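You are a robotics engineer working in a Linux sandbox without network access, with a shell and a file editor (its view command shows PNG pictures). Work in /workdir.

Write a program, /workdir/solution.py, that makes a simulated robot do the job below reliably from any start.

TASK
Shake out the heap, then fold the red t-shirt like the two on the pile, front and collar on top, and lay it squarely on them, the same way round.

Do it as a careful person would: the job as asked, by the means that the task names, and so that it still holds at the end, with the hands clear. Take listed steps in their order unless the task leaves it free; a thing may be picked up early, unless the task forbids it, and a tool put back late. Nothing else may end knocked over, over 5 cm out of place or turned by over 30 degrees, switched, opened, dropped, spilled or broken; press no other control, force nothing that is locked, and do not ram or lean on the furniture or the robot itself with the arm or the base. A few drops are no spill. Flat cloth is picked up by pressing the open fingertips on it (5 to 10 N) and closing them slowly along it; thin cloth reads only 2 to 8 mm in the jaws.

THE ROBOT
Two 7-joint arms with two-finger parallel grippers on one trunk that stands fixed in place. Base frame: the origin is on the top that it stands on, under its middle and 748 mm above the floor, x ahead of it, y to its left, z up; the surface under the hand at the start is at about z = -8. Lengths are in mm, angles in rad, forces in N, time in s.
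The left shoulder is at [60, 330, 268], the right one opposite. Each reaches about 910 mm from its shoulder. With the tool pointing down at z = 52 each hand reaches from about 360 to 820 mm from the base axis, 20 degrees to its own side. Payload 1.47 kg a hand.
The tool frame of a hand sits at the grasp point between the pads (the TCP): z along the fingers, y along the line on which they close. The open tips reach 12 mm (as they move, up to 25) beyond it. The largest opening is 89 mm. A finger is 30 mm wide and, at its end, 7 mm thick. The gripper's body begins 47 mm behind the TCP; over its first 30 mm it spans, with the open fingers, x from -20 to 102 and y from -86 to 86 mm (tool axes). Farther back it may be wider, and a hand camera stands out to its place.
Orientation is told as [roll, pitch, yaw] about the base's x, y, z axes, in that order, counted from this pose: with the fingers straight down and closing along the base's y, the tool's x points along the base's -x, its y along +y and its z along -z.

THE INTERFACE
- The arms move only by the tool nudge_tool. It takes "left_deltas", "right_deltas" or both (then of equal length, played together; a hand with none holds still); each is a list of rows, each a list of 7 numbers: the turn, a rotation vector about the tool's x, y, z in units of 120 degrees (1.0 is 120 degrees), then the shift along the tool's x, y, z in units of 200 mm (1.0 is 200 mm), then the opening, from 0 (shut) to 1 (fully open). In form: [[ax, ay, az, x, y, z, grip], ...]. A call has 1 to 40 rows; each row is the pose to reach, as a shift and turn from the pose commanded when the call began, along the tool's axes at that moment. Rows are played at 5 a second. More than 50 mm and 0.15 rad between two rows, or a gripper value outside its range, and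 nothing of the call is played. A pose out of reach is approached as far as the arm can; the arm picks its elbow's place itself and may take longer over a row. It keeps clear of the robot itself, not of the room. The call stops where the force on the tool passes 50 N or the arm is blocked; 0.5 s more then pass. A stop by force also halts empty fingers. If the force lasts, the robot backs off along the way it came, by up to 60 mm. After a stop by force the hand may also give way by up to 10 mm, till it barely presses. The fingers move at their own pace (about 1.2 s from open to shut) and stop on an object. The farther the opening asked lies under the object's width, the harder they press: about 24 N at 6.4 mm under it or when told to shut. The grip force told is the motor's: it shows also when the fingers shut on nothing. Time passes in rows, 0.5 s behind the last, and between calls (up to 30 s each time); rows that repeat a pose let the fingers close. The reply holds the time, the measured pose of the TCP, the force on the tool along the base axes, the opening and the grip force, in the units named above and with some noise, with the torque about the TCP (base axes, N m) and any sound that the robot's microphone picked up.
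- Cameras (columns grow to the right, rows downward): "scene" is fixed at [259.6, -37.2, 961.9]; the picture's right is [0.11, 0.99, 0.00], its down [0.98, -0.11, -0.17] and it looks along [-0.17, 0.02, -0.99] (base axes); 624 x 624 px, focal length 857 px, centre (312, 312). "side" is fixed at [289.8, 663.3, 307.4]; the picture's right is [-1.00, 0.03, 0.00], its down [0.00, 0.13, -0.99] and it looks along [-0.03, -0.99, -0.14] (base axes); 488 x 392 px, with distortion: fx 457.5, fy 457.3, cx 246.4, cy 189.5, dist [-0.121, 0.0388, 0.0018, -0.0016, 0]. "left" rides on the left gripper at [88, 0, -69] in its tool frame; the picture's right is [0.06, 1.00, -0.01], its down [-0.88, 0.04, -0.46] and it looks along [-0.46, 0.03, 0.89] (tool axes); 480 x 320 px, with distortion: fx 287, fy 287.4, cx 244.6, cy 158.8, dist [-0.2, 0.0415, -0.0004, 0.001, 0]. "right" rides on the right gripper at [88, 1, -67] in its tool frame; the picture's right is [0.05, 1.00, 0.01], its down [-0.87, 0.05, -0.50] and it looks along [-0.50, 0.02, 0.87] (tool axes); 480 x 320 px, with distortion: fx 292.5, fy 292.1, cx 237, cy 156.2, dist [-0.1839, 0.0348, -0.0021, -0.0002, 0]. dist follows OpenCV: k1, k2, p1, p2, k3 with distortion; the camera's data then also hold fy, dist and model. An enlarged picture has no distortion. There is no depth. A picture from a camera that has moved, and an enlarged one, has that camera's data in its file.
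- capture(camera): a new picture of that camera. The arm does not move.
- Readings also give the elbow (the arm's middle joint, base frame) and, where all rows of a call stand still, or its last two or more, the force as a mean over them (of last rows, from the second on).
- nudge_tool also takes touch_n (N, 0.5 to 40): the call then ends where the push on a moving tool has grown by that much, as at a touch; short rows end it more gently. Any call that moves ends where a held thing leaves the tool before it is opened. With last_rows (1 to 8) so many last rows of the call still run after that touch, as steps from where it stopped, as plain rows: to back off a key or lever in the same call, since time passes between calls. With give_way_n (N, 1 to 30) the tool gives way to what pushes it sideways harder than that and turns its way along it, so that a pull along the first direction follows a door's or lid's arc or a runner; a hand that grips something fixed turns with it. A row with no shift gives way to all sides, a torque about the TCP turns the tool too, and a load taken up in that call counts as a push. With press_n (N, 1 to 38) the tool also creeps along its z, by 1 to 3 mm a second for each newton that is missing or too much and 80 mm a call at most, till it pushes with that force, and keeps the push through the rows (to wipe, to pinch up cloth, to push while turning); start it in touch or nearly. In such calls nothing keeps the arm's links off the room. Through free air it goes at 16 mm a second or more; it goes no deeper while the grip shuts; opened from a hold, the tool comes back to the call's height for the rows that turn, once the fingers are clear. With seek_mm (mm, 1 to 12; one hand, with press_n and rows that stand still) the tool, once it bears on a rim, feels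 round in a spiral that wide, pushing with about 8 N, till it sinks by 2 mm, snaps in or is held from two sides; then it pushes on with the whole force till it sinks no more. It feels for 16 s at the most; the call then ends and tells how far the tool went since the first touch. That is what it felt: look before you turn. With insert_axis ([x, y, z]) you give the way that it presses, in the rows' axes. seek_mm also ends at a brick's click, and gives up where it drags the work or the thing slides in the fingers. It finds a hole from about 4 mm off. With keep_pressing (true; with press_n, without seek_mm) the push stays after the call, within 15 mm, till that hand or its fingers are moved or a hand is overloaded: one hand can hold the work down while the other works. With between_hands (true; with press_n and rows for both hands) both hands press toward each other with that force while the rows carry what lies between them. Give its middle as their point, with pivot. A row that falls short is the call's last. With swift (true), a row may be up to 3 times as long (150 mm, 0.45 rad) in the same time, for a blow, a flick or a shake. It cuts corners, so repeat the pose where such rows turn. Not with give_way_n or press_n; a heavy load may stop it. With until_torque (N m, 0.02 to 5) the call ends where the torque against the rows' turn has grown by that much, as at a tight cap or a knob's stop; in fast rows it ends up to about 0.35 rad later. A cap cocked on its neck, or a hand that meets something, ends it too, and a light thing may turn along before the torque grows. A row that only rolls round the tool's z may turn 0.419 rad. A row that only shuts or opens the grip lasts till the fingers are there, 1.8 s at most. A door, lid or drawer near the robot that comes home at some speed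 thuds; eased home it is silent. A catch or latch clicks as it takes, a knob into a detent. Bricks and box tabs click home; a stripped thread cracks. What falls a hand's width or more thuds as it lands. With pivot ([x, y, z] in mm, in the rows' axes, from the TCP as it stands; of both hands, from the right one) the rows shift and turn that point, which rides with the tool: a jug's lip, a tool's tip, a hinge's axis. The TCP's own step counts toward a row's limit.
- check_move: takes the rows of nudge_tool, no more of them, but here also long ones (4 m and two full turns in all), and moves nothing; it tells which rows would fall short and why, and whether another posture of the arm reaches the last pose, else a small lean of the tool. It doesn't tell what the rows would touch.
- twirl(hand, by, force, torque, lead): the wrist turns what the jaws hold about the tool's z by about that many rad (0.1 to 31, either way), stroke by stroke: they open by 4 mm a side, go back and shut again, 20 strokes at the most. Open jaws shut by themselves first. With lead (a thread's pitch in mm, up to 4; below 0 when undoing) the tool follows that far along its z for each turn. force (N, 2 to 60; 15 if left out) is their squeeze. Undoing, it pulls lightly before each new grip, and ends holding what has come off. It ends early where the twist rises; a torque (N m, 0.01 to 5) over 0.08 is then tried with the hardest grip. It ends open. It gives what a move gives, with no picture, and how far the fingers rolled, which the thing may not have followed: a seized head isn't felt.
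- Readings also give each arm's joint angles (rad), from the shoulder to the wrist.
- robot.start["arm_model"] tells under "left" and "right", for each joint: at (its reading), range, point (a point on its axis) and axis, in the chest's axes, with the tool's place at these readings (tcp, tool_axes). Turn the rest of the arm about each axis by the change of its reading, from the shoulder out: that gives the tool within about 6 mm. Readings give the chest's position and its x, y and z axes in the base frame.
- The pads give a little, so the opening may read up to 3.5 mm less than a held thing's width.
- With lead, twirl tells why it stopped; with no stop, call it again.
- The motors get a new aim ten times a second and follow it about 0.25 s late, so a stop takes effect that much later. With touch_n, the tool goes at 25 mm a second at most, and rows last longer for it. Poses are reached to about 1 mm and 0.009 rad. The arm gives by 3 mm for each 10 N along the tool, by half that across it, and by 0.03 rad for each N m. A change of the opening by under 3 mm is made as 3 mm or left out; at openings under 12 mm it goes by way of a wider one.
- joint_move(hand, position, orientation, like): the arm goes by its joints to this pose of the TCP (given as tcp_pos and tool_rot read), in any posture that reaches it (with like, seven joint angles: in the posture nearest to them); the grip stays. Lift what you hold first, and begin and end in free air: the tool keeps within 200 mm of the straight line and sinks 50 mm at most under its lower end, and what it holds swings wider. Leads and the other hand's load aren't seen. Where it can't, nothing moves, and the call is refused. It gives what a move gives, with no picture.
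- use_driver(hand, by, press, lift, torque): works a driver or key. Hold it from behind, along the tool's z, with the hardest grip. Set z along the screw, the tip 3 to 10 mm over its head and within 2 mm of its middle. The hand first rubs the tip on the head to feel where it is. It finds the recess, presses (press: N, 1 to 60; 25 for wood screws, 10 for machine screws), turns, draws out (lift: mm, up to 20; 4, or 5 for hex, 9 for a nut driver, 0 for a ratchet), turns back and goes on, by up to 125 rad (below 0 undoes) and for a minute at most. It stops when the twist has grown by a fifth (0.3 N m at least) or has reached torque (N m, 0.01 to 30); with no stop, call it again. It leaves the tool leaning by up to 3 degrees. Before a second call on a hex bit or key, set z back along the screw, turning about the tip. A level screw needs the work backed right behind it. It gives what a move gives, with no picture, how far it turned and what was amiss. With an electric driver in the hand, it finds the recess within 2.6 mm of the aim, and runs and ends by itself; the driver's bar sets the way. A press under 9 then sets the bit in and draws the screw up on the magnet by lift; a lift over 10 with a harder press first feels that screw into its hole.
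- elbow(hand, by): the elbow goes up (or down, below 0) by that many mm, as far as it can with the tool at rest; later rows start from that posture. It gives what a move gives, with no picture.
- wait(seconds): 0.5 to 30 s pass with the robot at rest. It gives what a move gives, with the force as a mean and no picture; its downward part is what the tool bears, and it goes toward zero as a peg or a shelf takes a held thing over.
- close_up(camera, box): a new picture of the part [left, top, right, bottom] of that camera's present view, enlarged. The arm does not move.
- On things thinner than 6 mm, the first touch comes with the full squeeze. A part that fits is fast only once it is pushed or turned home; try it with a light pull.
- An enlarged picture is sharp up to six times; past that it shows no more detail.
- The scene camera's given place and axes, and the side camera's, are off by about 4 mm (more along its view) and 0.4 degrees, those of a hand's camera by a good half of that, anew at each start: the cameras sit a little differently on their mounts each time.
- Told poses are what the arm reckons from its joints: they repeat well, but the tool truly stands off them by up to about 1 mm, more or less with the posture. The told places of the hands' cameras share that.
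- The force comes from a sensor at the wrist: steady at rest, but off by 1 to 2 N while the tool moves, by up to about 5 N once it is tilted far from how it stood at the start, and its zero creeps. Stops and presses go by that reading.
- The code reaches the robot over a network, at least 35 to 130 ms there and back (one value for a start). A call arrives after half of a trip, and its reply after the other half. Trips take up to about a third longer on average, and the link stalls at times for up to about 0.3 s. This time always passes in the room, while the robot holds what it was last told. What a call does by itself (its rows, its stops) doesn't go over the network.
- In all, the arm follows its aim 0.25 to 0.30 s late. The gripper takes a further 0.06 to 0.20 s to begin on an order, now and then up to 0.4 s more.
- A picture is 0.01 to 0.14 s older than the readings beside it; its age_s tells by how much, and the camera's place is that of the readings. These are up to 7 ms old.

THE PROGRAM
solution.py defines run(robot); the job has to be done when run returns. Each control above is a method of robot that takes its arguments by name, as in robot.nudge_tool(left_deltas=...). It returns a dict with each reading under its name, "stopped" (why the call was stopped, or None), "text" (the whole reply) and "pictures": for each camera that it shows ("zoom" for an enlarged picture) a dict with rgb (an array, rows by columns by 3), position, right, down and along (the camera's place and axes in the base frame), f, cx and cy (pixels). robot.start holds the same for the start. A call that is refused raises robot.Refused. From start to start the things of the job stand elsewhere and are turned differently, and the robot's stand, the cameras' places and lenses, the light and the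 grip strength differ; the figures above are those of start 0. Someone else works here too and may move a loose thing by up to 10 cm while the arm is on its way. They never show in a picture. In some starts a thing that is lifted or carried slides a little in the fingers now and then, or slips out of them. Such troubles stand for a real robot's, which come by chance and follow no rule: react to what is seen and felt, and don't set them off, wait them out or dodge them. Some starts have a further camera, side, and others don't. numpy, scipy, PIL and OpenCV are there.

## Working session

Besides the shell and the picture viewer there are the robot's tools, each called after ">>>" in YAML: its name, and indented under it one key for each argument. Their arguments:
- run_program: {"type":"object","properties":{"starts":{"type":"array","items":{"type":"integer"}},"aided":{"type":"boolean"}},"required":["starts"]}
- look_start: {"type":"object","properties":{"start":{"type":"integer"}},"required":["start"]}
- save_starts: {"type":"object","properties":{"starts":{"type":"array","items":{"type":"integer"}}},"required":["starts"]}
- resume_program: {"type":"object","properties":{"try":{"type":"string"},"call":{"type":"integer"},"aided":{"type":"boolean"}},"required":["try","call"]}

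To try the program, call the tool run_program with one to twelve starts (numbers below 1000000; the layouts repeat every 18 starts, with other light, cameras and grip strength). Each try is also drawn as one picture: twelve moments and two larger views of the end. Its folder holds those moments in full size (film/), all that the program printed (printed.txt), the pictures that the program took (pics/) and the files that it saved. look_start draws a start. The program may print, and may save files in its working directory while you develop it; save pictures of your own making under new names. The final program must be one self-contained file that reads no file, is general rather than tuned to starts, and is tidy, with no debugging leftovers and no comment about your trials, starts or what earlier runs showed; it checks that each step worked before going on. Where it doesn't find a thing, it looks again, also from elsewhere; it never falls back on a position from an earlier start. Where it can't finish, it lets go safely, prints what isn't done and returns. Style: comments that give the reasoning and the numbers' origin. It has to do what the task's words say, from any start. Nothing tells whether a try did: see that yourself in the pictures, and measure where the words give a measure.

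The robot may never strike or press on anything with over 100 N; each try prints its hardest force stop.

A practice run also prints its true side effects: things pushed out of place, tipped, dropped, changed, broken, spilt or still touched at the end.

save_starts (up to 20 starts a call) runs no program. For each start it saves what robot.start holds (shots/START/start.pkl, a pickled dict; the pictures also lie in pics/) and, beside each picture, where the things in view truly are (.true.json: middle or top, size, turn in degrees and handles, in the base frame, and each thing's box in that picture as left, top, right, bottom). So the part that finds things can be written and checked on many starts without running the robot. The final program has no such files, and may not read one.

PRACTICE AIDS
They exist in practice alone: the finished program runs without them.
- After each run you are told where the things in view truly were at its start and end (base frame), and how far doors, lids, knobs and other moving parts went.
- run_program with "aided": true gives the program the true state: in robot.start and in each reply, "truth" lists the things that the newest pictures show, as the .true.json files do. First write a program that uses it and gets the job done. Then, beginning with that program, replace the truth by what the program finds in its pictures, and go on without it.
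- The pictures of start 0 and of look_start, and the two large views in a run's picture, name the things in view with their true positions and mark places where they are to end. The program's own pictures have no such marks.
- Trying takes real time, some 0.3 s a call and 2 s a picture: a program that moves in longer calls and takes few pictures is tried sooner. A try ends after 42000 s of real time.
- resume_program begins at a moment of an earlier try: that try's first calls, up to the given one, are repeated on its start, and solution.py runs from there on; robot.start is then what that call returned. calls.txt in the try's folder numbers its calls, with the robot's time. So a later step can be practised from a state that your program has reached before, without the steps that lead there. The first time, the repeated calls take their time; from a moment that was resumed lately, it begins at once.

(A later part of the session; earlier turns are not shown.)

```bash
cd /workdir && cat src/b_see.py
```

```text
# ---------------------------------------------------------------- pictures

def project(picture, points):
    """Pixel places (of pixel corners, as cx and cy are) of points in the base frame."""
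    rays = points - picture["position"]
    depth = np.maximum(rays @ picture["along"], 1e-3)
    x, y = rays @ picture["right"] / depth, rays @ picture["down"] / depth
    if "dist" in picture:
        k1, k2, p1, p2, k3 = picture["dist"]
        r2 = np.minimum(x * x + y * y, 2.5)      # the lens formula holds only inside the picture
        gain = 1 + r2 * (k1 + r2 * (k2 + r2 * k3))
        x, y = np.clip(x, -9, 9), np.clip(y, -9, 9)
        x, y = (x * gain + 2 * p1 * x * y + p2 * (r2 + 2 * x * x),
                y * gain + 2 * p2 * x * y + p1 * (r2 + 2 * y * y))
    return np.stack([picture["cx"] + picture["f"] * x, picture["cy"] + picture.get("fy", picture["f"]) * y], -1)


class Grid:
    """Cells of a level plane: rows run along `axis`, columns to the left of it."""

    def __init__(self, middle, half, cell=1.0, axis=(1.0, 0.0)):
        self.cell = cell
        self.axes = np.array([axis, left_of(axis)], float)
        half = np.broadcast_to(half, 2).astype(float)
        self.origin = np.asarray(middle, float) - half @ self.axes
        self.shape = tuple(int(n) + 1 for n in 2 * half / cell)

    def place(self, cells):
        return self.origin + (np.asarray(cells) * self.cell) @ self.axes

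    def places(self):
        return self.place(np.stack(np.indices(self.shape), -1))

    def read(self, field, places, outside=0.0):
        cells = (places - self.origin) @ self.axes.T / self.cell
        return ndimage.map_coordinates(field, np.moveaxis(cells, -1, 0), float, order=1, cval=outside)

    def view(self, picture, z):
        """The picture laid on the plane at height z, and which cells it covers."""
        pixels = project(picture, np.dstack([self.places(), np.full(self.shape, z)])).astype(np.float32) - 0.5
        rgb = cv2.remap(picture["rgb"].astype(np.float32), pixels, None, cv2.INTER_LINEAR, borderMode=cv2.BORDER_REPLICATE)
        size = np.array(picture["rgb"].shape[1::-1])
        return rgb, ((pixels > 1) & (pixels < size - 2)).all(-1)


def disc(radius):
    size = 2 * int(round(radius)) + 1
    return cv2.getStructuringElement(cv2.MORPH_ELLIPSE, (size, size))


def grow(mask, radius):
    return cv2.dilate(mask.astype(np.uint8), disc(radius)) > 0


def shrink(mask, radius):
    return cv2.erode(mask.astype(np.uint8), disc(radius)) > 0


def blur(field, sigma):
    return cv2.GaussianBlur(field.astype(np.float32), (0, 0), sigma)


def largest_part(mask):
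    labels, count = ndimage.label(mask)
    return labels == 1 + np.bincount(labels.ravel())[1:].argmax() if count else mask


def hues(rgb):
    """Each colour's share of the sum: the same in light and shade. The 6 grey levels keep
    near-black pixels neutral."""
    return (rgb + 6) / (rgb + 6).sum(-1, keepdims=True)


def redness(rgb):
    """Whatever the colour cast, wood and yellow cloth have their green about halfway between
    red and blue or above, and red cloth far below."""
    return hues(rgb) @ [1, -2, 1]


def yellowness(rgb):
    """Wood may have nearly the yellow cloth's hue, but is darker and paler."""
    return np.minimum(rgb[..., 0], 1.25 * rgb[..., 1]) - 1.25 * rgb[..., 2]


def red_cloth(rgb, seen, cell):
    """The largest patch of red cloth, or None."""
    rgb = blur(rgb, 1.0 / cell)
    hue, red = hues(rgb), redness(rgb) * seen
    core = largest_part(shrink(red > max(0.22, 0.65 * blur(red, 15 / cell).max()), 12 / cell))
    around = grow(core, 70 / cell) & ~grow(core, 30 / cell) & seen
    if core.sum() * cell ** 2 < 1500 or not around.any():
        return None
    cloth, ground = np.median(hue[core], 0), np.median(hue[around], 0)
    mask = ((hue - ground) @ (cloth - ground) > 0.5 * dot(cloth - ground, cloth - ground)) & seen
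    # Leads and plugs are 12 mm thick at most: cut off what is that thin, but keep the corners.
    body = ndimage.binary_propagation(core, mask=grow(shrink(mask, 8 / cell), 8 / cell) | core)
    return ndimage.binary_fill_holes(largest_part(mask & grow(body, 6 / cell)))


class Outline:
    """A patch of cloth as seen from above."""

    def __init__(self, grid, mask):
        self.grid, self.mask = grid, mask
        contour = max(cv2.findContours(mask.astype(np.uint8), cv2.RETR_EXTERNAL, cv2.CHAIN_APPROX_NONE)[0], key=len)
        self.edge = grid.place(contour[:, 0, ::-1])
        self.middle = grid.place(ndimage.center_of_mass(mask))
        self.area = mask.sum() * grid.cell ** 2

    def covers(self, places):
        return self.grid.read(self.mask.view(np.uint8), places) > 0.5

    def reach(self, starts, direction):
        """How far from each start, along the direction, the last of the cloth lies."""
        steps = np.arange(-100.0, 600.0)
        inside = self.covers(np.asarray(starts)[..., None, :] + steps[:, None] * direction)
        return np.where(inside, steps, steps[0]).max(-1) + 0.5


def fit_line(s, values):
    """Value at s = 0, slope and typical miss of a line through the points, outliers ignored."""
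    i, j = np.triu_indices(len(s), max(1, len(s) // 3))
    slope = np.median((values[j] - values[i]) / (s[j] - s[i]))
    level = np.median(values - slope * s)
    return level, slope, np.mean(abs(values - level - slope * s))


class Body:
    """A shirt, open or folded, whose lower end lies flat. `hem` is the middle of that end, `up`
    points to the collar and `across` to the left of that; corners[+1] and [-1] are the end's
    corners. The sides are taken to be straight for `straight` times the width."""

    def __init__(self, outline, hem, up, width, straight=0.5):
        self.outline = outline
        for _ in range(2):
            across = left_of(up)
            along = np.linspace(0.1, straight, 20) * width
            sides = {s: fit_line(along, outline.reach(hem + along[:, None] * up, s * across)) for s in (1, -1)}
            over = np.linspace(-0.43, 0.43, 30) * width
            end = fit_line(over, outline.reach(hem + over[:, None] * across, -up))
            self.corners = {s: hem + s * sides[s][0] * across - (end[0] + s * sides[s][0] * end[1]) * up for s in (1, -1)}
            hem = (self.corners[1] + self.corners[-1]) / 2
            width = sum(level + slope * along.mean() for level, slope, _ in sides.values())
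            up = unit(up + (sides[1][1] - sides[-1][1]) / 2 * across)
        self.hem, self.up, self.across, self.width = hem, up, left_of(up), width
        self.roughness = end[2] + sides[1][2] + sides[-1][2] + 20 * (abs(end[1]) + abs(sides[1][1] + sides[-1][1]))
        self.length = self.top(np.linspace(-0.25, 0.25, 41) * width).max()

    def at(self, along, over=0.0):
        return self.hem + np.multiply.outer(along, self.up) + np.multiply.outer(over, self.across)

    def top(self, over):
        return self.outline.reach(self.at(0.0, over), self.up)


def find_body(outline, least_width, most_width):
    """Find the hem as the end of the outline that best fills a rectangle, or give None."""
    places = outline.grid.place(np.argwhere(outline.mask[::4, ::4]) * 4)
    share = (4 * outline.grid.cell) ** 2
    found = []
    for angle in np.radians(np.arange(0, 360, 2)):
        up = heading(angle)
        along, over = places @ up, places @ left_of(up)
        depth = 0.6 * least_width       # well short of the sleeves
        end = along < along.min() + depth
        width = np.ptp(over[end]) + 4
        if least_width < width < most_width:
            hem = along.min() * up + (over[end].min() + over[end].max()) / 2 * left_of(up)
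            found.append((end.sum() * share / (width * depth), hem, up, width))
    if not found:
        return None
    fill, *guess = max(found, key=lambda item: item[0])
    if fill < 0.8:
        return None
    body = Body(outline, *guess)
    return body if body.roughness < 16 and body.width > least_width else None


def folded_body(outline, up):
    """The Body of a folded shirt whose collar points roughly along `up`."""
    width = sum(outline.reach(outline.middle, s * left_of(up)) for s in (1, -1))
    back, ahead = (outline.reach(outline.middle, s * up) for s in (-1, 1))
    return Body(outline, outline.middle - back * up, up, width, 0.8 * (back + ahead) / width)


NECKLINE_SHOWS = 3.0        # grain and creases score up to about 2


def neckline(picture, z, body):
    """How plainly the front's deep neckline shows, in percent of brightness, and how far off
    the middle. It is a dark half oval between the collar's peaks; the back has none."""
    grid = Grid(body.at(body.length), 130, axis=body.up)
    light = np.log(grid.view(picture, z)[0].sum(-1) + 20)
    cloth = shrink(body.outline.covers(grid.places()), 3)
    darkness = 100 * cloth * (blur(light * cloth, 8) / (blur(cloth, 8) + 1e-6) - blur(light, 2))
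    arc = heading(np.linspace(PI - 1.1, PI + 1.1, 24))
    shapes = np.array(list(itertools.product(range(-25, 16, 2), range(-36, 37, 3), (48, 60), (46, 54, 62))))
    marks = grid.read(darkness, grid.place(130 + shapes[:, None, :2] + shapes[:, None, 2:] * arc))
    scores = np.sort(marks)[:, :16].mean(1)        # a crease darkens only a part of the arc
    return scores.max(), shapes[scores.argmax(), 1]


def yellowest(grid, rgb, seen):
    """By how much the yellowest shirt-sized patch outdoes a ring round it, and where it is."""
    yellow = blur(yellowness(rgb) * seen, 10 / grid.cell)
    every = int(20 / grid.cell)
    around = ndimage.percentile_filter(yellow[::every, ::every], 85, footprint=disc(11) > np.pad(disc(8), 3))
    lead = blur(cv2.erode(yellow, disc(40 / grid.cell)), 30 / grid.cell) - cv2.resize(around, yellow.shape[::-1])
    return lead.max(), grid.place(np.unravel_index(lead.argmax(), lead.shape))


def find_pile(picture, z, near):
    """The folded yellow shirt about that place as a Body, or None."""
    for _ in range(2):      # the second round starts from the true middle
        grid = Grid(near, 230, 2.0)
        marks = np.array([cv2.GC_FGD, cv2.GC_PR_FGD, cv2.GC_PR_BGD, cv2.GC_BGD], np.uint8)[
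            np.digitize(norm(grid.places() - near), [45, 85, 195])]
        cv2.grabCut(grid.view(picture, z)[0].astype(np.uint8), marks, None, None, None, 4, cv2.GC_INIT_WITH_MASK)
        mask = ndimage.binary_fill_holes(marks % 2 == 1)
        outline = Outline(grid, mask & grow(largest_part(shrink(mask, 10)), 16))
        near = outline.middle
    _, size, angle = cv2.minAreaRect(outline.edge.astype(np.float32))
    if min(size) < 130 or max(size) > 300 or outline.area < 0.83 * size[0] * size[1]:
        return None
    bodies = [folded_body(outline, heading(np.radians(angle) + k * PI / 2)) for k in range(4)]
    pile = max(bodies, key=lambda body: neckline(picture, z, body)[0] - 0.3 * body.roughness)
    return pile if pile.roughness < 11 and neckline(picture, z, pile)[0] > NECKLINE_SHOWS else None


def matching_height(first, second, middle, heights):
    """The height at which two pictures of the cloth round `middle` agree best."""
    grid, scores = Grid(middle, 65), []
    for z in heights:
        a, b = (blur(grey, 1) - blur(grey, 8) for grey in (grid.view(p, z)[0].sum(-1) for p in (first, second)))
        scores.append(np.corrcoef(a.ravel(), b.ravel())[0, 1])
    return heights[np.argmax(scores)]


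def drift(picture, z, outline, middle, half, tint):
    """How far the part of an outline round `middle` has been moved, as a hand's camera sees it
    from close by. It is zero unless another place fits its edge far better."""
    cell, span = 3.0, 37        # things get moved by 100 mm at most
    rgb, seen = Grid(middle, half + span * cell, cell).view(picture, z)
    seen &= ~grow(rgb.max(-1) < 0.5 * np.percentile(rgb.max(-1), 80), 2)      # the black fingers
    if tint is not redness:
        seen &= ~grow(redness(rgb) > 0.3, 2)                                  # the shirt in them
    cloth = outline.covers(Grid(middle, half, cell).places())
    contrast, shown = 0.0, True
    for sign, band in ((1, shrink(cloth, 2) & ~shrink(cloth, 8)), (-1, grow(cloth, 8) & ~grow(cloth, 2))):
        total, count = (cv2.matchTemplate(field.astype(np.float32), band.astype(np.float32), cv2.TM_CCORR)
                        for field in (tint(rgb) * seen, seen))
        contrast, shown = contrast + sign * total / (count + 1), shown & (count > 0.3 * band.sum())
    best = np.unravel_index((contrast * shown).argmax(), shown.shape)
    moved = shown[span, span] and contrast[span, span] < 0.5 * contrast[best]
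    return (np.array(best) - span) * cell * moved


# ---------------------------------------------------------------- the bench

def bare_wood(grid, rgb, seen):
    """Which cells are bare bench. Its grain runs roughly along the grid's rows."""
    colour = np.log(blur(rgb, 0.7) + 8)
    ahead = seen & (norm((grid.places() - (330, 0)) / (180, 400)) < 1)
    tint = blur(colour, 1.5) - np.median(colour[ahead], 0)
    shade = np.maximum(-tint.mean(-1), 0)       # dark corners of a picture are also greyer
    wooden = seen & (np.ptp(tint, axis=-1) < 0.27 + 0.2 * shade) & (shade < 0.8) & (tint.mean(-1) < 0.35)
    # Leads are too thin to show their colour, but they interrupt the grain.
    odd = norm(colour - ndimage.median_filter(colour, (1, 13, 1)))
    noise = np.median(odd[ahead])
    thin = ndimage.binary_propagation(odd > 0.1 + 3 * noise, np.ones((3, 3)), odd > 0.04 + 2.5 * noise)
    labels, _ = ndimage.label(thin | ~wooden, np.ones((3, 3)))
    return shrink((labels == 0) | (np.bincount(labels.ravel())[labels] < 10), 1)


def far_edge(grid, views):
    """The bench's far edge as (normal, distance), from pairs of colours and bare cells: the
    first straight line across at which the wood ends or its colour steps."""
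    def lines(ahead):
        strip = Grid(580 * ahead, (280, 260), 4.0, ahead).places()
        colours = [[grid.read(np.log(rgb[..., k] + 8), strip) for k in range(3)] for rgb, _ in views]
        return strip[:, 0] @ ahead, np.array(colours), np.array([[grid.read(1.0 * bare, strip)] for _, bare in views])

    ahead = max(heading(np.radians(np.arange(-20, 20.1, 0.5))),
                key=lambda way: (np.diff(lines(way)[1].mean(-1)[..., 48:118]) ** 2).sum())
    depths, colours, bare = lines(ahead)
    colour = ((colours * bare).sum(-1) / (bare.sum(-1) + 1e-6)).mean(0).T
    share = bare.mean(-1).min((0, 1))
    for row in np.flatnonzero(depths > 480):
        usual = np.median(colour[row - 25:row - 3], 0)
        grain, change = abs((colour[row - 40:row - 3] - usual).mean(1)).max(), colour[row] - usual
        if share[row] < 0.5 * share[row - 5] or np.ptp(change) > 0.1 or abs(change.mean()) > 0.08 + grain:
            break
    return ahead, depths[row]


class Room:
    """What the arms and the shirt have to keep clear of. There may be a wall at the bench's far
    edge, and one right behind the robot's feet."""

    def __init__(self):
        self.grid = Grid((390, 0), (520, 900), 4.0)
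        self.level = 0.0                                # the robot stands on the bench
        self.ahead, self.depth = heading(0.0), 560.0    # no farther than the hands are at first
        self.heights = self.margins = np.zeros(self.grid.shape)
        self.pile, self.pile_top = None, None

    def on_bench(self, places):
        return places @ self.ahead < self.depth

    def survey(self, pictures):
        grid, places = self.grid, self.grid.places()
        shown = [grid.view(picture, self.level) for picture in pictures]
        views = [(rgb, bare_wood(grid, rgb, seen)) for rgb, seen in shown]
        self.ahead, self.depth = far_edge(grid, views)
        free = np.any([bare for _, bare in views], 0)
        for rgb, seen in shown:
            shirt = red_cloth(rgb, seen & self.on_bench(places) & ndimage.binary_fill_holes(grow(free, 20)), grid.cell)
            if shirt is not None:
                free |= grow(shirt, 24 / grid.cell)     # with its shadow
        # Without depth, take a thing to be twice as high as it is wide, up to a chart's height.
        things = ~free & self.on_bench(places) & (places[..., 0] > 300)
        self.heights = cv2.dilate(np.minimum(270, 4 * grid.cell * ndimage.distance_transform_edt(things)), disc(10))
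        feet = (norm(places) < 60) | (abs(abs(places) - (60, 330)).max(-1) < 72)
        self.margins = grid.cell * sum(sign * ndimage.distance_transform_edt(cells) for sign, cells in (
            (1, free & ~feet & self.on_bench(places)), (-1, ~free | feet | ~self.on_bench(places))))

    def set_pile(self, pile, top):
        self.pile, self.pile_top = pile, top
        self.heights = self.heights * (norm(self.grid.places() - pile.outline.middle) > 300)

    def margin(self, places):
        """How far each place lies inside the free part of the bench."""
        pile = self.pile
        off = places - pile.at(pile.length / 2)
        beyond = abs(np.stack([off @ pile.up, off @ pile.across], -1)) - (pile.length / 2 + 5, pile.width / 2 + 8)
        return np.minimum(self.grid.read(self.margins, places, -99),
                          norm(np.maximum(beyond, 0)) + np.minimum(beyond.max(-1), 0))

    def cost(self, balls, spare=0.0):
        ahead = (balls[..., :2] @ self.ahead + BALL_RADII).max(-1) + spare + 5 - self.depth
        behind = -150 - (balls[..., 0] - BALL_RADII).min(-1)
        under = (self.grid.read(self.heights, balls[..., :2]) + BALL_RADII - balls[..., 2])[..., 3:].max(-1)
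        return limit(ahead, 30) + limit(behind, 30) + excess(under, 40)
```

```bash
cd /workdir && cat src/c_arm.py
```

```text
# ---------------------------------------------------------------- the arms' geometry
# A pose is [x, y, z, yaw, lean_x, lean_y, opening]: x and y of the middle between the
# fingertips, z of their lowest corner, a yaw that is never wrapped (so that a straight line
# between two poses turns the wrist the allowed way round), and the way the wrist leans.

def tip_reach(opening):
    """How far the tips stand beyond the TCP: they swing on 55 mm links, from 12 mm when open
    to 25 mm when nearly shut."""
    return np.sqrt(55.0 ** 2 - (35.5 - (FULL_OPEN - opening) / 2) ** 2) - 30.0


def tool_axes(pose):
    flat = np.reshape(pose, (-1, 7))
    zero = np.zeros(len(flat))
    turn = (Rotation.from_rotvec(np.stack([-flat[:, 5], flat[:, 4], zero], 1))
            * Rotation.from_rotvec(np.stack([zero, zero, flat[:, 3]], 1)))
    return (turn.as_matrix() * [-1, 1, -1]).reshape(np.shape(pose)[:-1] + (3, 3))


def tcp_offset(pose, axes):
    """From a pose's x, y, z to its TCP. A tip is 7 mm thick, and about 24 mm of the finger's
    30 mm width are left between its bevels."""
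    opening = pose[..., 6]
    offset = -tip_reach(opening)[..., None] * axes[..., 2]
    offset[..., 2] += 12 * abs(axes[..., 2, 0]) + (opening / 2 + 7) * abs(axes[..., 2, 1])
    return offset


def shifted(pose, by=(0, 0), up=0.0, opening=None):
    pose = pose + [by[0], by[1], up, 0, 0, 0, 0]
    if opening is not None:
        pose[6] = opening
    return pose


def resting(hand, bearing):
    """A pose in the middle of all the joints' ranges, at that bearing from the shoulder."""
    return np.array([*(SHOULDER[hand][:2] + 320 * heading(bearing)), 380, PI + bearing, 0, 0, FULL_OPEN])


PARKED = {hand: resting(hand, 0.75 * SIDE[hand]) for hand in HANDS}     # out of the other's view

# Links as in robot.start["arm_model"]: shoulder to elbow, elbow to wrist, the wrist's sideways
# step, and from there to the TCP. The elbow is set off, so that the axes of upper arm and
# forearm make these angles with their chords.
UPPER_ARM, FOREARM, WRIST_STEP, HAND_LENGTH = 297.7, 351.2, 76.0, 247.0
UPPER_SKEW, FOREARM_SKEW = 0.177, 0.222

# Balls that cover fingers, knuckles (2), camera, gripper (2), flange, wrist, forearm (3), elbow
# and upper arm, with 10 mm or so to spare. Only the first nine can meet the robot's trunk.
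BALL_RADII = np.array([24, 40, 40, 30, 52, 48, 52, 58, 58, 60, 64, 72, 72.0])
OUTER_BALLS = 9
# x, y, z, radius of the space that the controller keeps clear: round both arms' columns, and
# round the mast between them, which leans backwards.
TRUNK_BALLS = np.array([[60, y, z, 97] for y in (330, -330) for z in (20, 80, 140, 200, 268)]
                       + [[10, 0, 50, 62], [60, 0, 55, 35]]
                       + [[-0.2 * z, 0, z, 37] for z in range(130, 900, 60)], float)


def arm_balls(hand, elbow, forearm, wrist, tcp, x, y, z):
    return np.stack([tcp, tcp - 65 * z + 32 * y, tcp - 65 * z - 32 * y, tcp + 88 * x - 69 * z,
                     tcp - 125 * z - 8 * x, tcp - 185 * z, tcp - HAND_LENGTH * z, wrist, wrist - 90 * forearm,
                     wrist - 180 * forearm, wrist - 270 * forearm, elbow, (elbow + SHOULDER[hand]) / 2], -2)


def arm_shape(hand, poses):
    """The arm's balls and joint angles with the elbow up, and a cost for nearing its limits."""
    axes = tool_axes(poses)
    x, y, z = axes[..., 0], axes[..., 1], axes[..., 2]
    tcp = poses[..., :3] + tcp_offset(poses, axes)
    flange = tcp - HAND_LENGTH * z
    shoulder = SHOULDER[hand]
    step = unit((flange - shoulder) * [1, 1, 0]) + [0, 0, 1]
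    for _ in range(3):      # the wrist's step lies in the plane of forearm and tool
        step = unit(step - dot(step, z)[..., None] * z)
        wrist = flange - WRIST_STEP * step
        stretch, line = norm(wrist - shoulder), unit(wrist - shoulder)
        outward = unit(line * [1, 1, 0])
        hinge = np.cross([0, 0, 1], outward)
        along = np.clip((stretch ** 2 + UPPER_ARM ** 2 - FOREARM ** 2) / (2 * stretch), -UPPER_ARM, UPPER_ARM)
        elbow = shoulder + along[..., None] * line + np.sqrt(UPPER_ARM ** 2 - along ** 2)[..., None] * np.cross(line, hinge)
        chord = unit(wrist - elbow)
        forearm = np.cos(FOREARM_SKEW) * chord + np.sin(FOREARM_SKEW) * np.cross(hinge, chord)
        step = forearm + 0.2 * step
    step = unit(flange - wrist)
    nominal = poses[..., 3] - angle_of(flange - shoulder) - PI
    roll = nominal + wrap(np.arctan2(dot(y, step), dot(x, step)) - nominal)
    upper, fore = (np.arctan2(dot(v, outward), v[..., 2]) for v in (elbow - shoulder, forearm))
    bend = np.cross(step, z)
    twist = np.arctan2(dot(np.cross(hinge, bend), forearm), dot(hinge, bend))
    mirror = -SIDE[hand]
    joints = np.stack([mirror * angle_of(outward), upper - UPPER_SKEW, 0 * upper, fore - upper + UPPER_SKEW,
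                       mirror * twist, np.arctan2(dot(forearm, step), dot(forearm, z)), -mirror * roll], -1)
    balls = arm_balls(hand, elbow, forearm, wrist, tcp, x, y, z)
    gaps = distances(balls[..., :OUTER_BALLS, :], TRUNK_BALLS[:, :3]) - TRUNK_BALLS[:, 3]
    gap = (gaps.min(-1) - BALL_RADII[:OUTER_BALLS]).min(-1)
    cost = (limit(stretch - 636, 40)                        # the arm is straight at 649
            + limit(170 - stretch, 90)                      # and folded up tight at 145
            + limit(100 - dot(wrist - shoulder, outward), 60)       # the shoulder's singular pose
            + limit(abs(roll) - 2.95, 0.5)                  # the last joint ends at 3.05
            + limit(abs(twist) - 1.9, 0.8)
            + limit(5 - gap, 35))
    return balls, joints, cost


def arms_gap(a, b):
    """The clearance between each of one arm's shapes and each of the other's."""
    return ((distances(a, b) - BALL_RADII).min(3) - BALL_RADII[:, None]).min(1)


class Choices:
    """The best few of the poses among which one hand may choose at one moment."""

    def __init__(self, hand, poses, cost, room, spare=0.0):
        balls, _, strain = arm_shape(hand, poses)
        cost = cost + strain + room.cost(balls, spare)
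        best = np.argsort(cost)[:22]
        self.poses, self.balls, self.cost, self.spare = poses[best], balls[best], cost[best], spare

    def beside(self, other):
        return self.cost[:, None] + other.cost + limit(self.spare - arms_gap(self.balls, other.balls), 35)


FREE_LEANS = np.array([[0, 0]] + [size * heading(2 * PI * k / count) for size, count in
                                  ((0.2, 6), (0.4, 12), (0.65, 12), (0.9, 16), (1.15, 20)) for k in range(count)])


class Station:
    """A place that the fingertips pass. `jaw` is the direction in which they close, give or
    take half a turn. Where they press on the cloth both have to touch, so the hand may only
    lean at right angles to `jaw`; where they let go it should lean by `lean`."""

    def __init__(self, xy, z, jaw, opening=0.0, lean=None, pressing=False):
        self.pose = np.array([xy[0], xy[1], z, jaw - PI / 2, 0, 0, opening], float)
        sideways = heading(self.pose[3])
        if pressing:
            self.leans = np.linspace(-0.45, 0.45, 7)[:, None] * sideways
            self.cost = (norm(self.leans) / 0.3) ** 2
        else:       # leaning along the jaw only bends held cloth, leaning sideways wrings it
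            self.leans = FREE_LEANS
            self.cost = (FREE_LEANS @ sideways / 0.7) ** 2 + (FREE_LEANS @ heading(jaw) / 1.2) ** 2
            if lean is not None:
                self.cost = self.cost + ((FREE_LEANS - lean) @ heading(jaw) / 0.4) ** 2

    def choices(self, hand, turn, room):
        poses = np.tile(self.pose, (len(self.leans), 1))
        poses[:, 3] += turn
        poses[:, 4:6] = self.leans
        return Choices(hand, poses, self.cost, room)


def smoothest(left, right):
    """The cheapest way through two hands' lists of Choices, changes of lean counted in."""
    total, trail, last = 0.0, [], None
    for pair in zip(left, right):
        if last:
            a, b = (1.5 * distances(old.poses[:, 4:6], new.poses[:, 4:6]) ** 2 for old, new in zip(last, pair))
            first = total[:, None, :] + a[:, :, None]
            second = first.min(0)[:, :, None] + b
            trail.append((first.argmin(0), second.argmin(1)))
            total = second.min(1)
        total, last = total + pair[0].beside(pair[1]), pair
    picks = [np.unravel_index(total.argmin(), total.shape)]
    for from_left, from_right in reversed(trail):
        i, j = picks[0]
        picks.insert(0, (from_left[i, from_right[i, j]], from_right[i, j]))
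    return total.min(), {hand: np.array([choices.poses[pick[k]] for choices, pick in zip(track, picks)])
                         for k, (hand, track) in enumerate(zip(HANDS, (left, right)))}


def plan_tracks(tracks, room):
    """Share two lists of Stations out between the hands. For each way of doing so, and each way
    round that the jaws can face, find the leans that keep the arms in range and clear.
    Yields (cost, {hand: poses}), best first."""
    ways = {}
    for (index, track), hand in itertools.product(enumerate(tracks), HANDS):
        middle = np.mean([s.pose[3] - angle_of(s.pose[:3] - SHOULDER[hand]) - PI for s in track])
        first = wrap(middle, PI) - middle
        ways[index, hand] = [[s.choices(hand, turn, room) for s in track]
                             for turn in (first, first - PI * np.sign(first + middle))]
    # What the hands cost singly is a lower bound, so most pairings never need working out.
    queue = [(sum(c.cost[0] for c in left + right), (left, right)) for index in (0, 1)
             for left in ways[index, "left"] for right in ways[1 - index, "right"]]
    while queue:
        cost, way = queue.pop(np.argmin([cost for cost, _ in queue]))
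        if isinstance(way, dict):
            yield cost, way
        else:
            queue.append(smoothest(*way))


def stand_off(poses, room, up):
    """Poses above these, in air free enough for the joints to take their own way from there."""
    offsets = [np.zeros(2)] + [size * heading(k * PI / 4) for size in (40, 80) for k in range(8)]
    left, right = (Choices(hand, np.array([shifted(poses[hand], by, up) for by in offsets]),
                           norm(np.array(offsets)) / 200, room, spare=50) for hand in HANDS)
    table = left.beside(right)
    i, j = np.unravel_index(table.argmin(), table.shape)
    return {"left": left.poses[i], "right": right.poses[j]}


# ---------------------------------------------------------------- moving

class Arms:
    """Moves the hands through poses. Rows count from the pose last commanded, so that pose is
    kept here and drawn towards the readings whenever the hand bears no load."""

    def __init__(self, robot, room):
        self.robot, self.room = robot, room
        self.reading = robot.start
        self.pose = {h: self.measured(h, robot.start[h + "_gripper_width"]) for h in HANDS}

    def measured(self, hand, opening):
        tcp = np.array(self.reading[hand + "_tcp_pos"], float)
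        turn = Rotation.from_euler("xyz", self.reading[hand + "_tool_rot"])
        up = turn.apply([0, 0, 1])
        lean = up[:2] / np.sinc(np.arccos(min(1.0, up[2])) / PI)
        yaw = angle_of((Rotation.from_rotvec([lean[1], -lean[0], 0]) * turn).apply([1, 0, 0]))
        # The last joint reads 0 with the camera facing away from the shoulder.
        near = (angle_of(tcp + HAND_LENGTH * up - SHOULDER[hand]) + PI
                + SIDE[hand] * self.reading[hand + "_joint angles"][6])
        pose = np.array([0, 0, 0, near + wrap(yaw - near), lean[0], lean[1], min(opening, FULL_OPEN)])
        pose[:3] = tcp - tcp_offset(pose, tool_axes(pose))
        return pose

    def width(self, hand):
        return self.reading[hand + "_gripper_width"]

    def force(self, hand):
        return np.array(self.reading[hand + "_force"], float)

    def rows(self, paths):
        rows = {}
        for hand, path in paths.items():
            poses = np.array([self.pose[hand], *path])
            axes = tool_axes(poses)
            tcp = poses[:, :3] + tcp_offset(poses, axes)
            turns = Rotation.from_matrix(axes[0].T @ axes[1:]).as_rotvec() / np.radians(120)
            grips = np.clip(poses[1:, 6:] / FULL_OPEN, 0, 1)
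            rows[hand + "_deltas"] = np.hstack([turns, (tcp[1:] - tcp[0]) @ axes[0] / 200, grips]).tolist()
        return rows

    def can(self, paths):
        try:
            return "would fall short" not in self.robot.check_move(**self.rows(paths))["text"]
        except self.robot.Refused:
            return False

    def play(self, paths, **options):
        """One call, a row for each pose. Tells whether the hands got to the last one."""
        self.reading = self.robot.nudge_tool(**self.rows(paths), **options)
        arrived = not self.reading["stopped"]
        for hand, path in paths.items():
            seen = self.measured(hand, path[-1][6])
            error = seen - path[-1]
            error[3] = wrap(error[3])
            if "press_n" in options:
                self.pose[hand] = shifted(seen, up=-0.3 * options["press_n"])    # it gives 0.3 mm/N
            elif self.reading["stopped"] or norm(error[:3]) > 8 or norm(error[3:6]) > 0.07:
                self.pose[hand] = seen
                arrived = False
            else:
                self.pose[hand] = seen - error * (0.7 if norm(self.force(hand)) < 2 else 1.0)
        return arrived

    def move(self, paths, stride=45.0, swift=False):
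        """Go through the poses on straight lines, `stride` mm to a row (one figure, or one for
        each leg). A row that falls short ends its call, so the rest is then tried again."""
        legs = len(next(iter(paths.values())))
        rows, at = {hand: [] for hand in paths}, {hand: self.pose[hand] for hand in paths}
        for leg, pace in enumerate(np.broadcast_to(stride, legs)):
            change = {hand: paths[hand][leg] - at[hand] for hand in paths}
            count = int(np.ceil(max(max(1, norm(c[:3]) / pace, np.hypot(c[3], norm(c[4:6])) / (0.36 if swift else 0.12))
                                    for c in change.values())))
            for hand in paths:
                rows[hand] += [at[hand] + change[hand] * k / count for k in range(1, count + 1)]
                at[hand] = paths[hand][leg]
        total, done, misses = len(rows[hand]), 0, 0
        while done < total:
            part = {hand: rows[hand][done:done + 40] for hand in paths}
            if self.play(part, swift=swift or misses > 0):
                done += 40
                continue
            if self.reading["stopped"]:
                raise Setback(self.reading["stopped"])
            off = sum(norm((np.array(part[hand]) - self.pose[hand]) * [1, 1, 1, 200, 200, 200, 0]) for hand in paths)
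            misses += 1
            if off.min() > 45 or misses > 8 or swift:
                raise Setback("an arm fell short")
            done += off.argmin() + 1



    def swing(self, hand, first, last):
        """The arm's balls on the joints' straight way between two postures."""
        model = self.robot.start["arm_model"][hand]
        angles = np.linspace(first, last, 12) - model["at"]
        points = np.tile(np.array([*model["point"], model["tcp"]]) + [0, 0, SHOULDER[hand][2]], (12, 1, 1))
        axes = np.tile(np.array([*model["axis"], *model["tool_axes"]], float), (12, 1, 1))
        for k in range(7):
            turn = Rotation.from_rotvec(-axes[:, k] * angles[:, [k]]).as_matrix()
            points[:, k + 1:] = (points[:, k + 1:] - points[:, [k]]) @ turn + points[:, [k]]
            axes[:, k + 1:] = axes[:, k + 1:] @ turn
        return arm_balls(hand, points[:, 3], -SIDE[hand] * axes[:, 4], points[:, 5], points[:, 7],
                         axes[:, 7], axes[:, 8], axes[:, 9])

    def route(self, hand, pose):
        """A cost and the poses by which the joints get there. Their way bulges, so a stretched
        or folded arm may have to take a middling posture before it swings round."""
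        now, other = (self.reading[h + "_joint angles"] for h in (hand, OTHER[hand]))
        obstacle = self.swing(OTHER[hand], other, other)[:1]
        bearings = -SIDE[hand] * np.array([now[0] + now[2], arm_shape(hand, pose)[1][0]])
        routes = []
        for poses in [[pose]] + [[shifted(resting(hand, bearing), opening=pose[6]), pose]
                                for bearing in [*np.clip(bearings, -1, 1), 0.0]]:
            joints = [now] + [arm_shape(hand, p)[1] for p in poses]
            balls = np.concatenate([self.swing(hand, a, b) for a, b in zip(joints, joints[1:])])
            cost = self.room.cost(balls) + limit(-arms_gap(balls, obstacle)[:, 0], 35)
            routes.append((cost.max() + 3 * len(poses), poses))
        return min(routes, key=lambda item: item[0])

    def reach(self, goals):
        """Go through free air by the joints, which also puts the elbows up, as the plans expect."""
        goals = {hand: shifted(pose, opening=self.pose[hand][6]) for hand, pose in goals.items()}
        while goals:
            hand = min(goals, key=lambda h: self.route(h, goals[h])[0])
            for pose in self.route(hand, goals.pop(hand))[1]:
                axes, joints = tool_axes(pose), arm_shape(hand, pose)[1]
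                if abs(joints - self.reading[hand + "_joint angles"]).max() < 0.02:
                    continue
                try:
                    self.reading = self.robot.joint_move(
                        hand=hand, position=(pose[:3] + tcp_offset(pose, axes)).tolist(), like=joints.tolist(),
                        orientation=Rotation.from_matrix(axes * [-1, 1, -1]).as_euler("xyz").tolist())
                except self.robot.Refused:
                    self.move({hand: [pose]})
                    continue
                self.pose[hand] = self.measured(hand, pose[6])
                if self.reading["stopped"]:
                    raise Setback(self.reading["stopped"])
```

```bash
cd /workdir && cat src/d_plan.py
```

```text
# ---------------------------------------------------------------- planning the handling
# Limp cloth stays flat only between two hands, so every step is a pair of Grips and a pair of
# tracks: pinch, carry, let go.

class Grip:
    """A pinch across an edge: one fingertip lands `gap` outside it, the other `bite` inside.
    The outer one does the travelling, so the cloth farther in stays where it is."""

    def __init__(self, edge, out, bite, gap):
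        self.out, self.jaw, self.opening = out, angle_of(out), bite + gap
        self.middle = edge + out * (gap - bite) / 2
        self.held = edge - out * (bite - 3)

    def press(self, z):
        return Station(self.middle, z, self.jaw, self.opening, pressing=True)


def edge_grip(outline, inside, out, bite, gap=8.0):
    """The Grip on the edge that lies along `out` from a place, be that edge ragged or aslant."""
    reach = outline.reach(inside + np.outer([-10, 0, 10], left_of(out)), out)
    spread = min(reach.max() - reach[1], 12)
    return Grip(inside + (reach[1] + spread) * out, out, bite + spread, gap)


def end_grips(body, overs, bite, gap=8.0):
    return [edge_grip(body.outline, body.at(60.0, over), -body.up, bite, gap) for over in overs]


def hem_grips(body):
    return end_grips(body, np.array([1, -1]) * (body.width / 2 - 17), 24)


def corner_pairs(outline, tried):
    """Pairs of Grips on the tips of a heap, most promising first. Tips that are sharp and far
    apart are likely to be the shirt's own corners; those just tried did not open it."""
    hull = cv2.convexHull(outline.edge.astype(np.float32))
    cloth = outline.grid.place(np.argwhere(outline.mask))
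    tips = []
    for tip in cv2.approxPolyDP(hull, 4, True)[:, 0].astype(float):
        near = cloth[norm(cloth - tip) < 35]
        bluntness = len(near) * outline.grid.cell ** 2 / (PI * 35 ** 2)     # 0.25 at a square corner
        again = any(norm(tip - place) < 70 for place in tried)
        tips.append((tip, Grip(tip, unit(tip - near.mean(0)), 42, 0), 200 * max(bluntness, 0.25) + 120 * again))
    pairs = sorted(itertools.combinations(tips, 2), key=lambda p: p[0][2] + p[1][2] - norm(p[0][0] - p[1][0]))
    return [[a[1], b[1]] for a, b in pairs if norm(a[0] - b[0]) > 150]


LETTING_GO = 3      # the number of Stations that end every track


def letting_go(xy, z, jaw, way, lean, opening=40.0, sweep=40.0):
    """The pinched edge stands up between the fingers. They open while moving on along `way`, so
    that the trailing one strokes it flat, and rise only when they are past it."""
    return [Station(xy, z, jaw, 0, lean * way), Station(xy + sweep * way, z + 2, jaw, opening, lean * way),
            Station(xy + 1.25 * sweep * way, z + 55, jaw, opening, lean * way)]


def turning(places, heights, jaw, turn):
    """Stations on which two held points, given at its start and end, make a level turn as one."""
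    start, end = np.array(places)
    half = (start[0] - start[1]) / 2
    shares = np.linspace(0, 1, 2 + int(abs(turn) / 0.7))
    return [[Station((1 - k) * start.mean(0) + k * end.mean(0) + side * norm(half) * heading(angle_of(half) + k * turn),
                     np.interp(k, [0, 1], heights), jaw[index] + k * turn) for k in shares]
            for index, side in enumerate((1, -1))]


def fold_tracks(grips, targets, way, z, thickness):
    """Turn an edge over. The arc is 3/4 as high as a half circle, which leaves the flap slack,
    so that it does not drag the rest; the hands tip over with it."""
    tracks = []
    for grip, target in zip(grips, targets):
        travel = target - grip.held
        arc = [Station(grip.held + travel * (1 - np.cos(a)) / 2, z + thickness * a / PI + 0.375 * norm(travel) * np.sin(a),
                       grip.jaw, lean=0.5 * way * a / PI) for a in np.linspace(0, PI, 6)[1:-1]]
        tracks.append([grip.press(z), *arc, *letting_go(target, z + thickness, grip.jaw, way, 0.5)])
    return tracks


def side_fold(body, side, line, room):
    """Fold one side in, sleeve and all, about the line that lies `line` off the middle. The
    turn of the cloth takes up 6 mm of the flap and adds 4 mm to the width."""
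    out = side * body.across
    shoulder = np.clip(body.top(side * (body.width / 2 + 19)) - 14, 0.76 * body.length, 0.86 * body.length)
    grips = [edge_grip(body.outline, body.at(shoulder), out, 32),
             edge_grip(body.outline, body.corners[side] + 19 * body.up - 50 * out, out, 24)]
    targets = [g.held - out * (2 * (dot(g.held - body.hem, out) - (line - 4)) - 6) for g in grips]
    return grips, fold_tracks(grips, targets, -out, room.level, 8)


def hem_fold(body, room):
    """Fold the strip's hem up to just under its shoulders, so that it ends as long as the pile.
    The turn of this thicker pack adds 8 mm to the length."""
    shoulders = body.top(np.array([0.42, -0.42]) * body.width).mean()
    line = min(body.length - room.pile.length + 8, shoulders / 2)
    grips = end_grips(body, np.array([1, -1]) * (body.width / 2 - 23), 28)
    targets = [g.held + body.up * (2 * (line - dot(g.held - body.hem, body.up)) - 16) for g in grips]
    return grips, fold_tracks(grips, targets, body.up, room.level + 2, 18)


def lay_tracks(grips, span, length, hang, tail, way, turn, room):
    """Lift the shirt clear by two Grips, turn it and lay it down along `way`, its lowest part
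    at `tail`. The hands sink as fast as they advance, so that the cloth is neither dragged nor
    slack. `hang` is how far it is expected to hang, `length` how far it might."""
    held = np.array([g.held for g in grips])
    half = np.outer([1, -1], heading(angle_of(held[0] - held[1]) + turn)) * span / 2
    start = tail - (25 + 0.4 * (length - hang)) * way
    # Rise over the cloth, not over its edge, lest it be swept across the bench.
    inward = -np.mean([g.out for g in grips], 0) * hang / 2
    aloft = (held.mean(0) + inward + tail + way * hang / 2) / 2 + np.outer([1, -1], unit(held[0] - held[1])) * span / 2
    flipped = dot(heading(angle_of(inward) + turn), way) > 0 and hang == length
    z = room.level
    tracks = turning([aloft, start + half], [z + length + 40, z + length + 22], [g.jaw for g in grips], turn)
    for grip, track, off in zip(grips, tracks, half):
        jaw = grip.jaw + turn
        track[:0] = [grip.press(z), Station(grip.held + 0.25 * inward, z + 0.3 * length, grip.jaw)]
        track += [Station(tail + off + 10 * way, z + hang, jaw), Station(tail + off + 45 * way, z + hang - 25, jaw),
                  Station(tail + off + (hang - 15) * way, z + 24, jaw),
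                  *letting_go(tail + off + (hang + 3) * way, z + 6, jaw, way, 0.4 * flipped, sweep=36)]
    return tracks


def stacking_tracks(room, jaw, overs, cut, shift, sweep):
    """Lay the packet, which hangs from its fold with the collar down, on the pile from the
    collar's end. Where there is no room for that, the start is `cut` short or the whole is
    shifted. The fold comes to lie 46 mm beyond the place where the fingers let go of it."""
    pile, z = room.pile, room.pile_top
    hang, end = pile.length - 28, 46 + shift
    tracks = []
    for over in overs:
        path = [(hang + 12, hang + 45), (hang - 6, hang + 5), (hang - 55, hang - 30), (18, 32)]
        tracks.append([Station(pile.at(end + min(along, hang + 12 - cut * (1 + 0.15 * k)), over), z + up, jaw)
                       for k, (along, up) in enumerate(path)]
                      + letting_go(pile.at(end, over), z + 12, jaw, -pile.up, 0.5, 44, sweep))
    return tracks


def best_cost(tracks, room):
    return next(plan_tracks(tracks, room))[0]


def cheapest(options, cost_of, most=150):
    """Of (handicap, option) pairs, the (total, option) with the least handicap plus cost."""
    best = (np.inf, None)
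    for handicap, option in sorted(options, key=lambda item: item[0])[:most]:
        if handicap < best[0]:
            best = min(best, (handicap + cost_of(option, best[0] - handicap), option), key=lambda item: item[0])
    return best


def plan_stacking(room):
    """The least compromise with which both arms can lay a packet on the pile."""
    wide = room.pile.width / 2 - 19
    options = [((a + b) / 4 + excess(cut, 8) + abs(shift) + (50 - sweep) / 3, ((wide - a, b - wide), cut, shift, sweep))
               for a, b, cut, shift, sweep in itertools.product(
                   (0, 22), (0, 22), (0, 18, 36), (0, 10, -10, 18), (50, 36, 22))]
    return cheapest(options, lambda o, _: best_cost(stacking_tracks(room, angle_of(room.pile.up), *o), room))


def carry(packet, stacking, room):
    """Lift the face-down packet by its fold and lay it down the other way, which turns it over."""
    overs = np.array(stacking[0])
    grips = end_grips(packet, -overs, 35, 12)
    held, jaw = np.array([g.held for g in grips]), grips[0].jaw
    turn = wrap(angle_of(room.pile.up) - jaw)
    ends = stacking_tracks(room, jaw + turn, *stacking)
    start, z = [track[0].pose[:2] for track in ends], ends[0][0].pose[2]
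    hang = packet.length - 28
    middles = turning([held + 0.55 * hang * packet.up, start], [z, z], [jaw, jaw], turn)
    return grips, [[g.press(room.level + 5), Station(g.held + 0.12 * hang * packet.up, room.level + 0.3 * hang, jaw),
                    *middle[:-1], *end] for g, middle, end in zip(grips, middles, ends)]


# Half a flat t-shirt with drooping sleeves, in its lengths and half widths.
SHIRT_SHAPE = np.array([[0, 0], [0, 1], [0.2, 1], [0.4, 1], [0.62, 1], [0.68, 1.33], [0.8, 1.2], [0.9, 0.88],
                        [0.95, 0.56], [1, 0.3], [1, 0]])
OBLONG = np.array([[0, 1], [1, 1]])


def figure(shape, hem, up, width, length):
    both = np.vstack([shape, shape[::-1] * [1, -1]]) * [length, width / 2]
    return np.asarray(hem)[..., None, :] + both @ np.array([up, left_of(up)])


def folding_cost(hem, up, width, length, stacking, room, most=np.inf):
    """What it costs the arms to fold and stack a shirt that lies so; no more than it takes to
    see that this is over `most` is worked out."""
    def sketch(shape, wide, long):
        end = hem + (length - long) * up
        grid = Grid(hem + up * length / 2, 300, 3.0, up)
        cells = (figure(shape, end, up, wide, long) - grid.origin) @ grid.axes.T / grid.cell
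        mask = cv2.fillPoly(np.zeros(grid.shape, np.uint8), [cells[:, ::-1].round().astype(np.int32)], 1)
        return Body(Outline(grid, mask > 0), end, up, wide)

    pile, flat, total = room.pile, sketch(SHIRT_SHAPE, width, length), 0.0
    for step in (lambda: carry(sketch(OBLONG, pile.width, pile.length), stacking, room),
                 lambda: side_fold(flat, 1, pile.width / 2, room),
                 lambda: side_fold(flat, -1, pile.width / 2, room),
                 lambda: hem_fold(sketch(OBLONG, pile.width, length), room)):
        if total < most:
            total += best_cost(step()[1], room)
    return total


def free_places(shape, width, length, room, handicap):
    """Ways (handicap, (hem, up)) to lay a figure on the bench. It should keep 25 mm from all
    else, for the fingertips; of places within 40 mm of each other only the best is kept."""
    middles = Grid((350, 0), (140, 340), 10.0).places().reshape(-1, 2)
    options = []
    for up in heading(np.radians(np.arange(0, 360, 10))):
        hems = middles - up * length / 2
        margins = room.margin(figure(shape, hems, up, width, length))
        costs = excess(30 - margins, 7).sum(1) + norm((middles - (360, 0)) / (70, 200)) ** 2 + handicap(up)
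        for _ in range(8):
            best = costs.argmin()
            options.append((costs[best], (hems[best], up)))
            costs[norm(hems - hems[best]) < 25] = np.inf
    return options


def plan_opening(grips, width, length, room):
    """Where to lay a shirt that is held by two tips. Tips are mostly the sleeves' ends: these
    are 1.3 widths apart, and the hem hangs 2/3 of a length below them. The collar should point
    against the pile's, since the last lay turns the shirt over."""
    span, hang = 1.3 * width, 0.66 * length

    def tracks(place):
        turn = wrap(angle_of(left_of(place[1])) - angle_of(grips[0].held - grips[1].held), PI)
        return lay_tracks(grips, span, 0.95 * length, hang, *place, turn, room)

    shape = np.array([[0, 0], [0, 1], [0.35, 1], [0.7, 1.1], [1.05, 1.35], [1.05, 0.7], [1.05, 0]])
    options = free_places(shape, width, hang, room, lambda up: 8 + 8 * dot(up, room.pile.up) + 20 * up[1] ** 2)
    cost, place = cheapest(options, lambda place, _: best_cost(tracks(place), room), 60)
    return cost, tracks(place)


def plan_spreading(grips, flip, width, length, stacking, room):
    """Where to lay a shirt that is held by its hem, so that it can be folded there. If that is
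    out of the question, it is at least turned towards where it can be."""
    hang = length - 20

    def tracks(hem, up):
        turn = wrap(angle_of(up if flip else -up) - grips[0].jaw)
        return lay_tracks(grips, norm(grips[0].held - grips[1].held) + 3, hang, hang, hem + (length + 5) * up, -up, turn, room)

    def cost_of(place, most):
        cost = best_cost(tracks(*place), room)
        detour = 1500 + 300 * dot(place[1], room.pile.up)
        return cost + min(detour, folding_cost(*place, width, length, stacking, room, min(detour, most - cost)))

    options = free_places(SHIRT_SHAPE, width, length, room, lambda up: 8 + 8 * dot(up, room.pile.up) + 10 * up[1] ** 2
                          + 20 * excess(dot(up if flip else -up, -grips[0].out) + 0.3, 0.5))
    cost, place = cheapest(options, cost_of, 90)
    return cost, place, tracks(*place)
```

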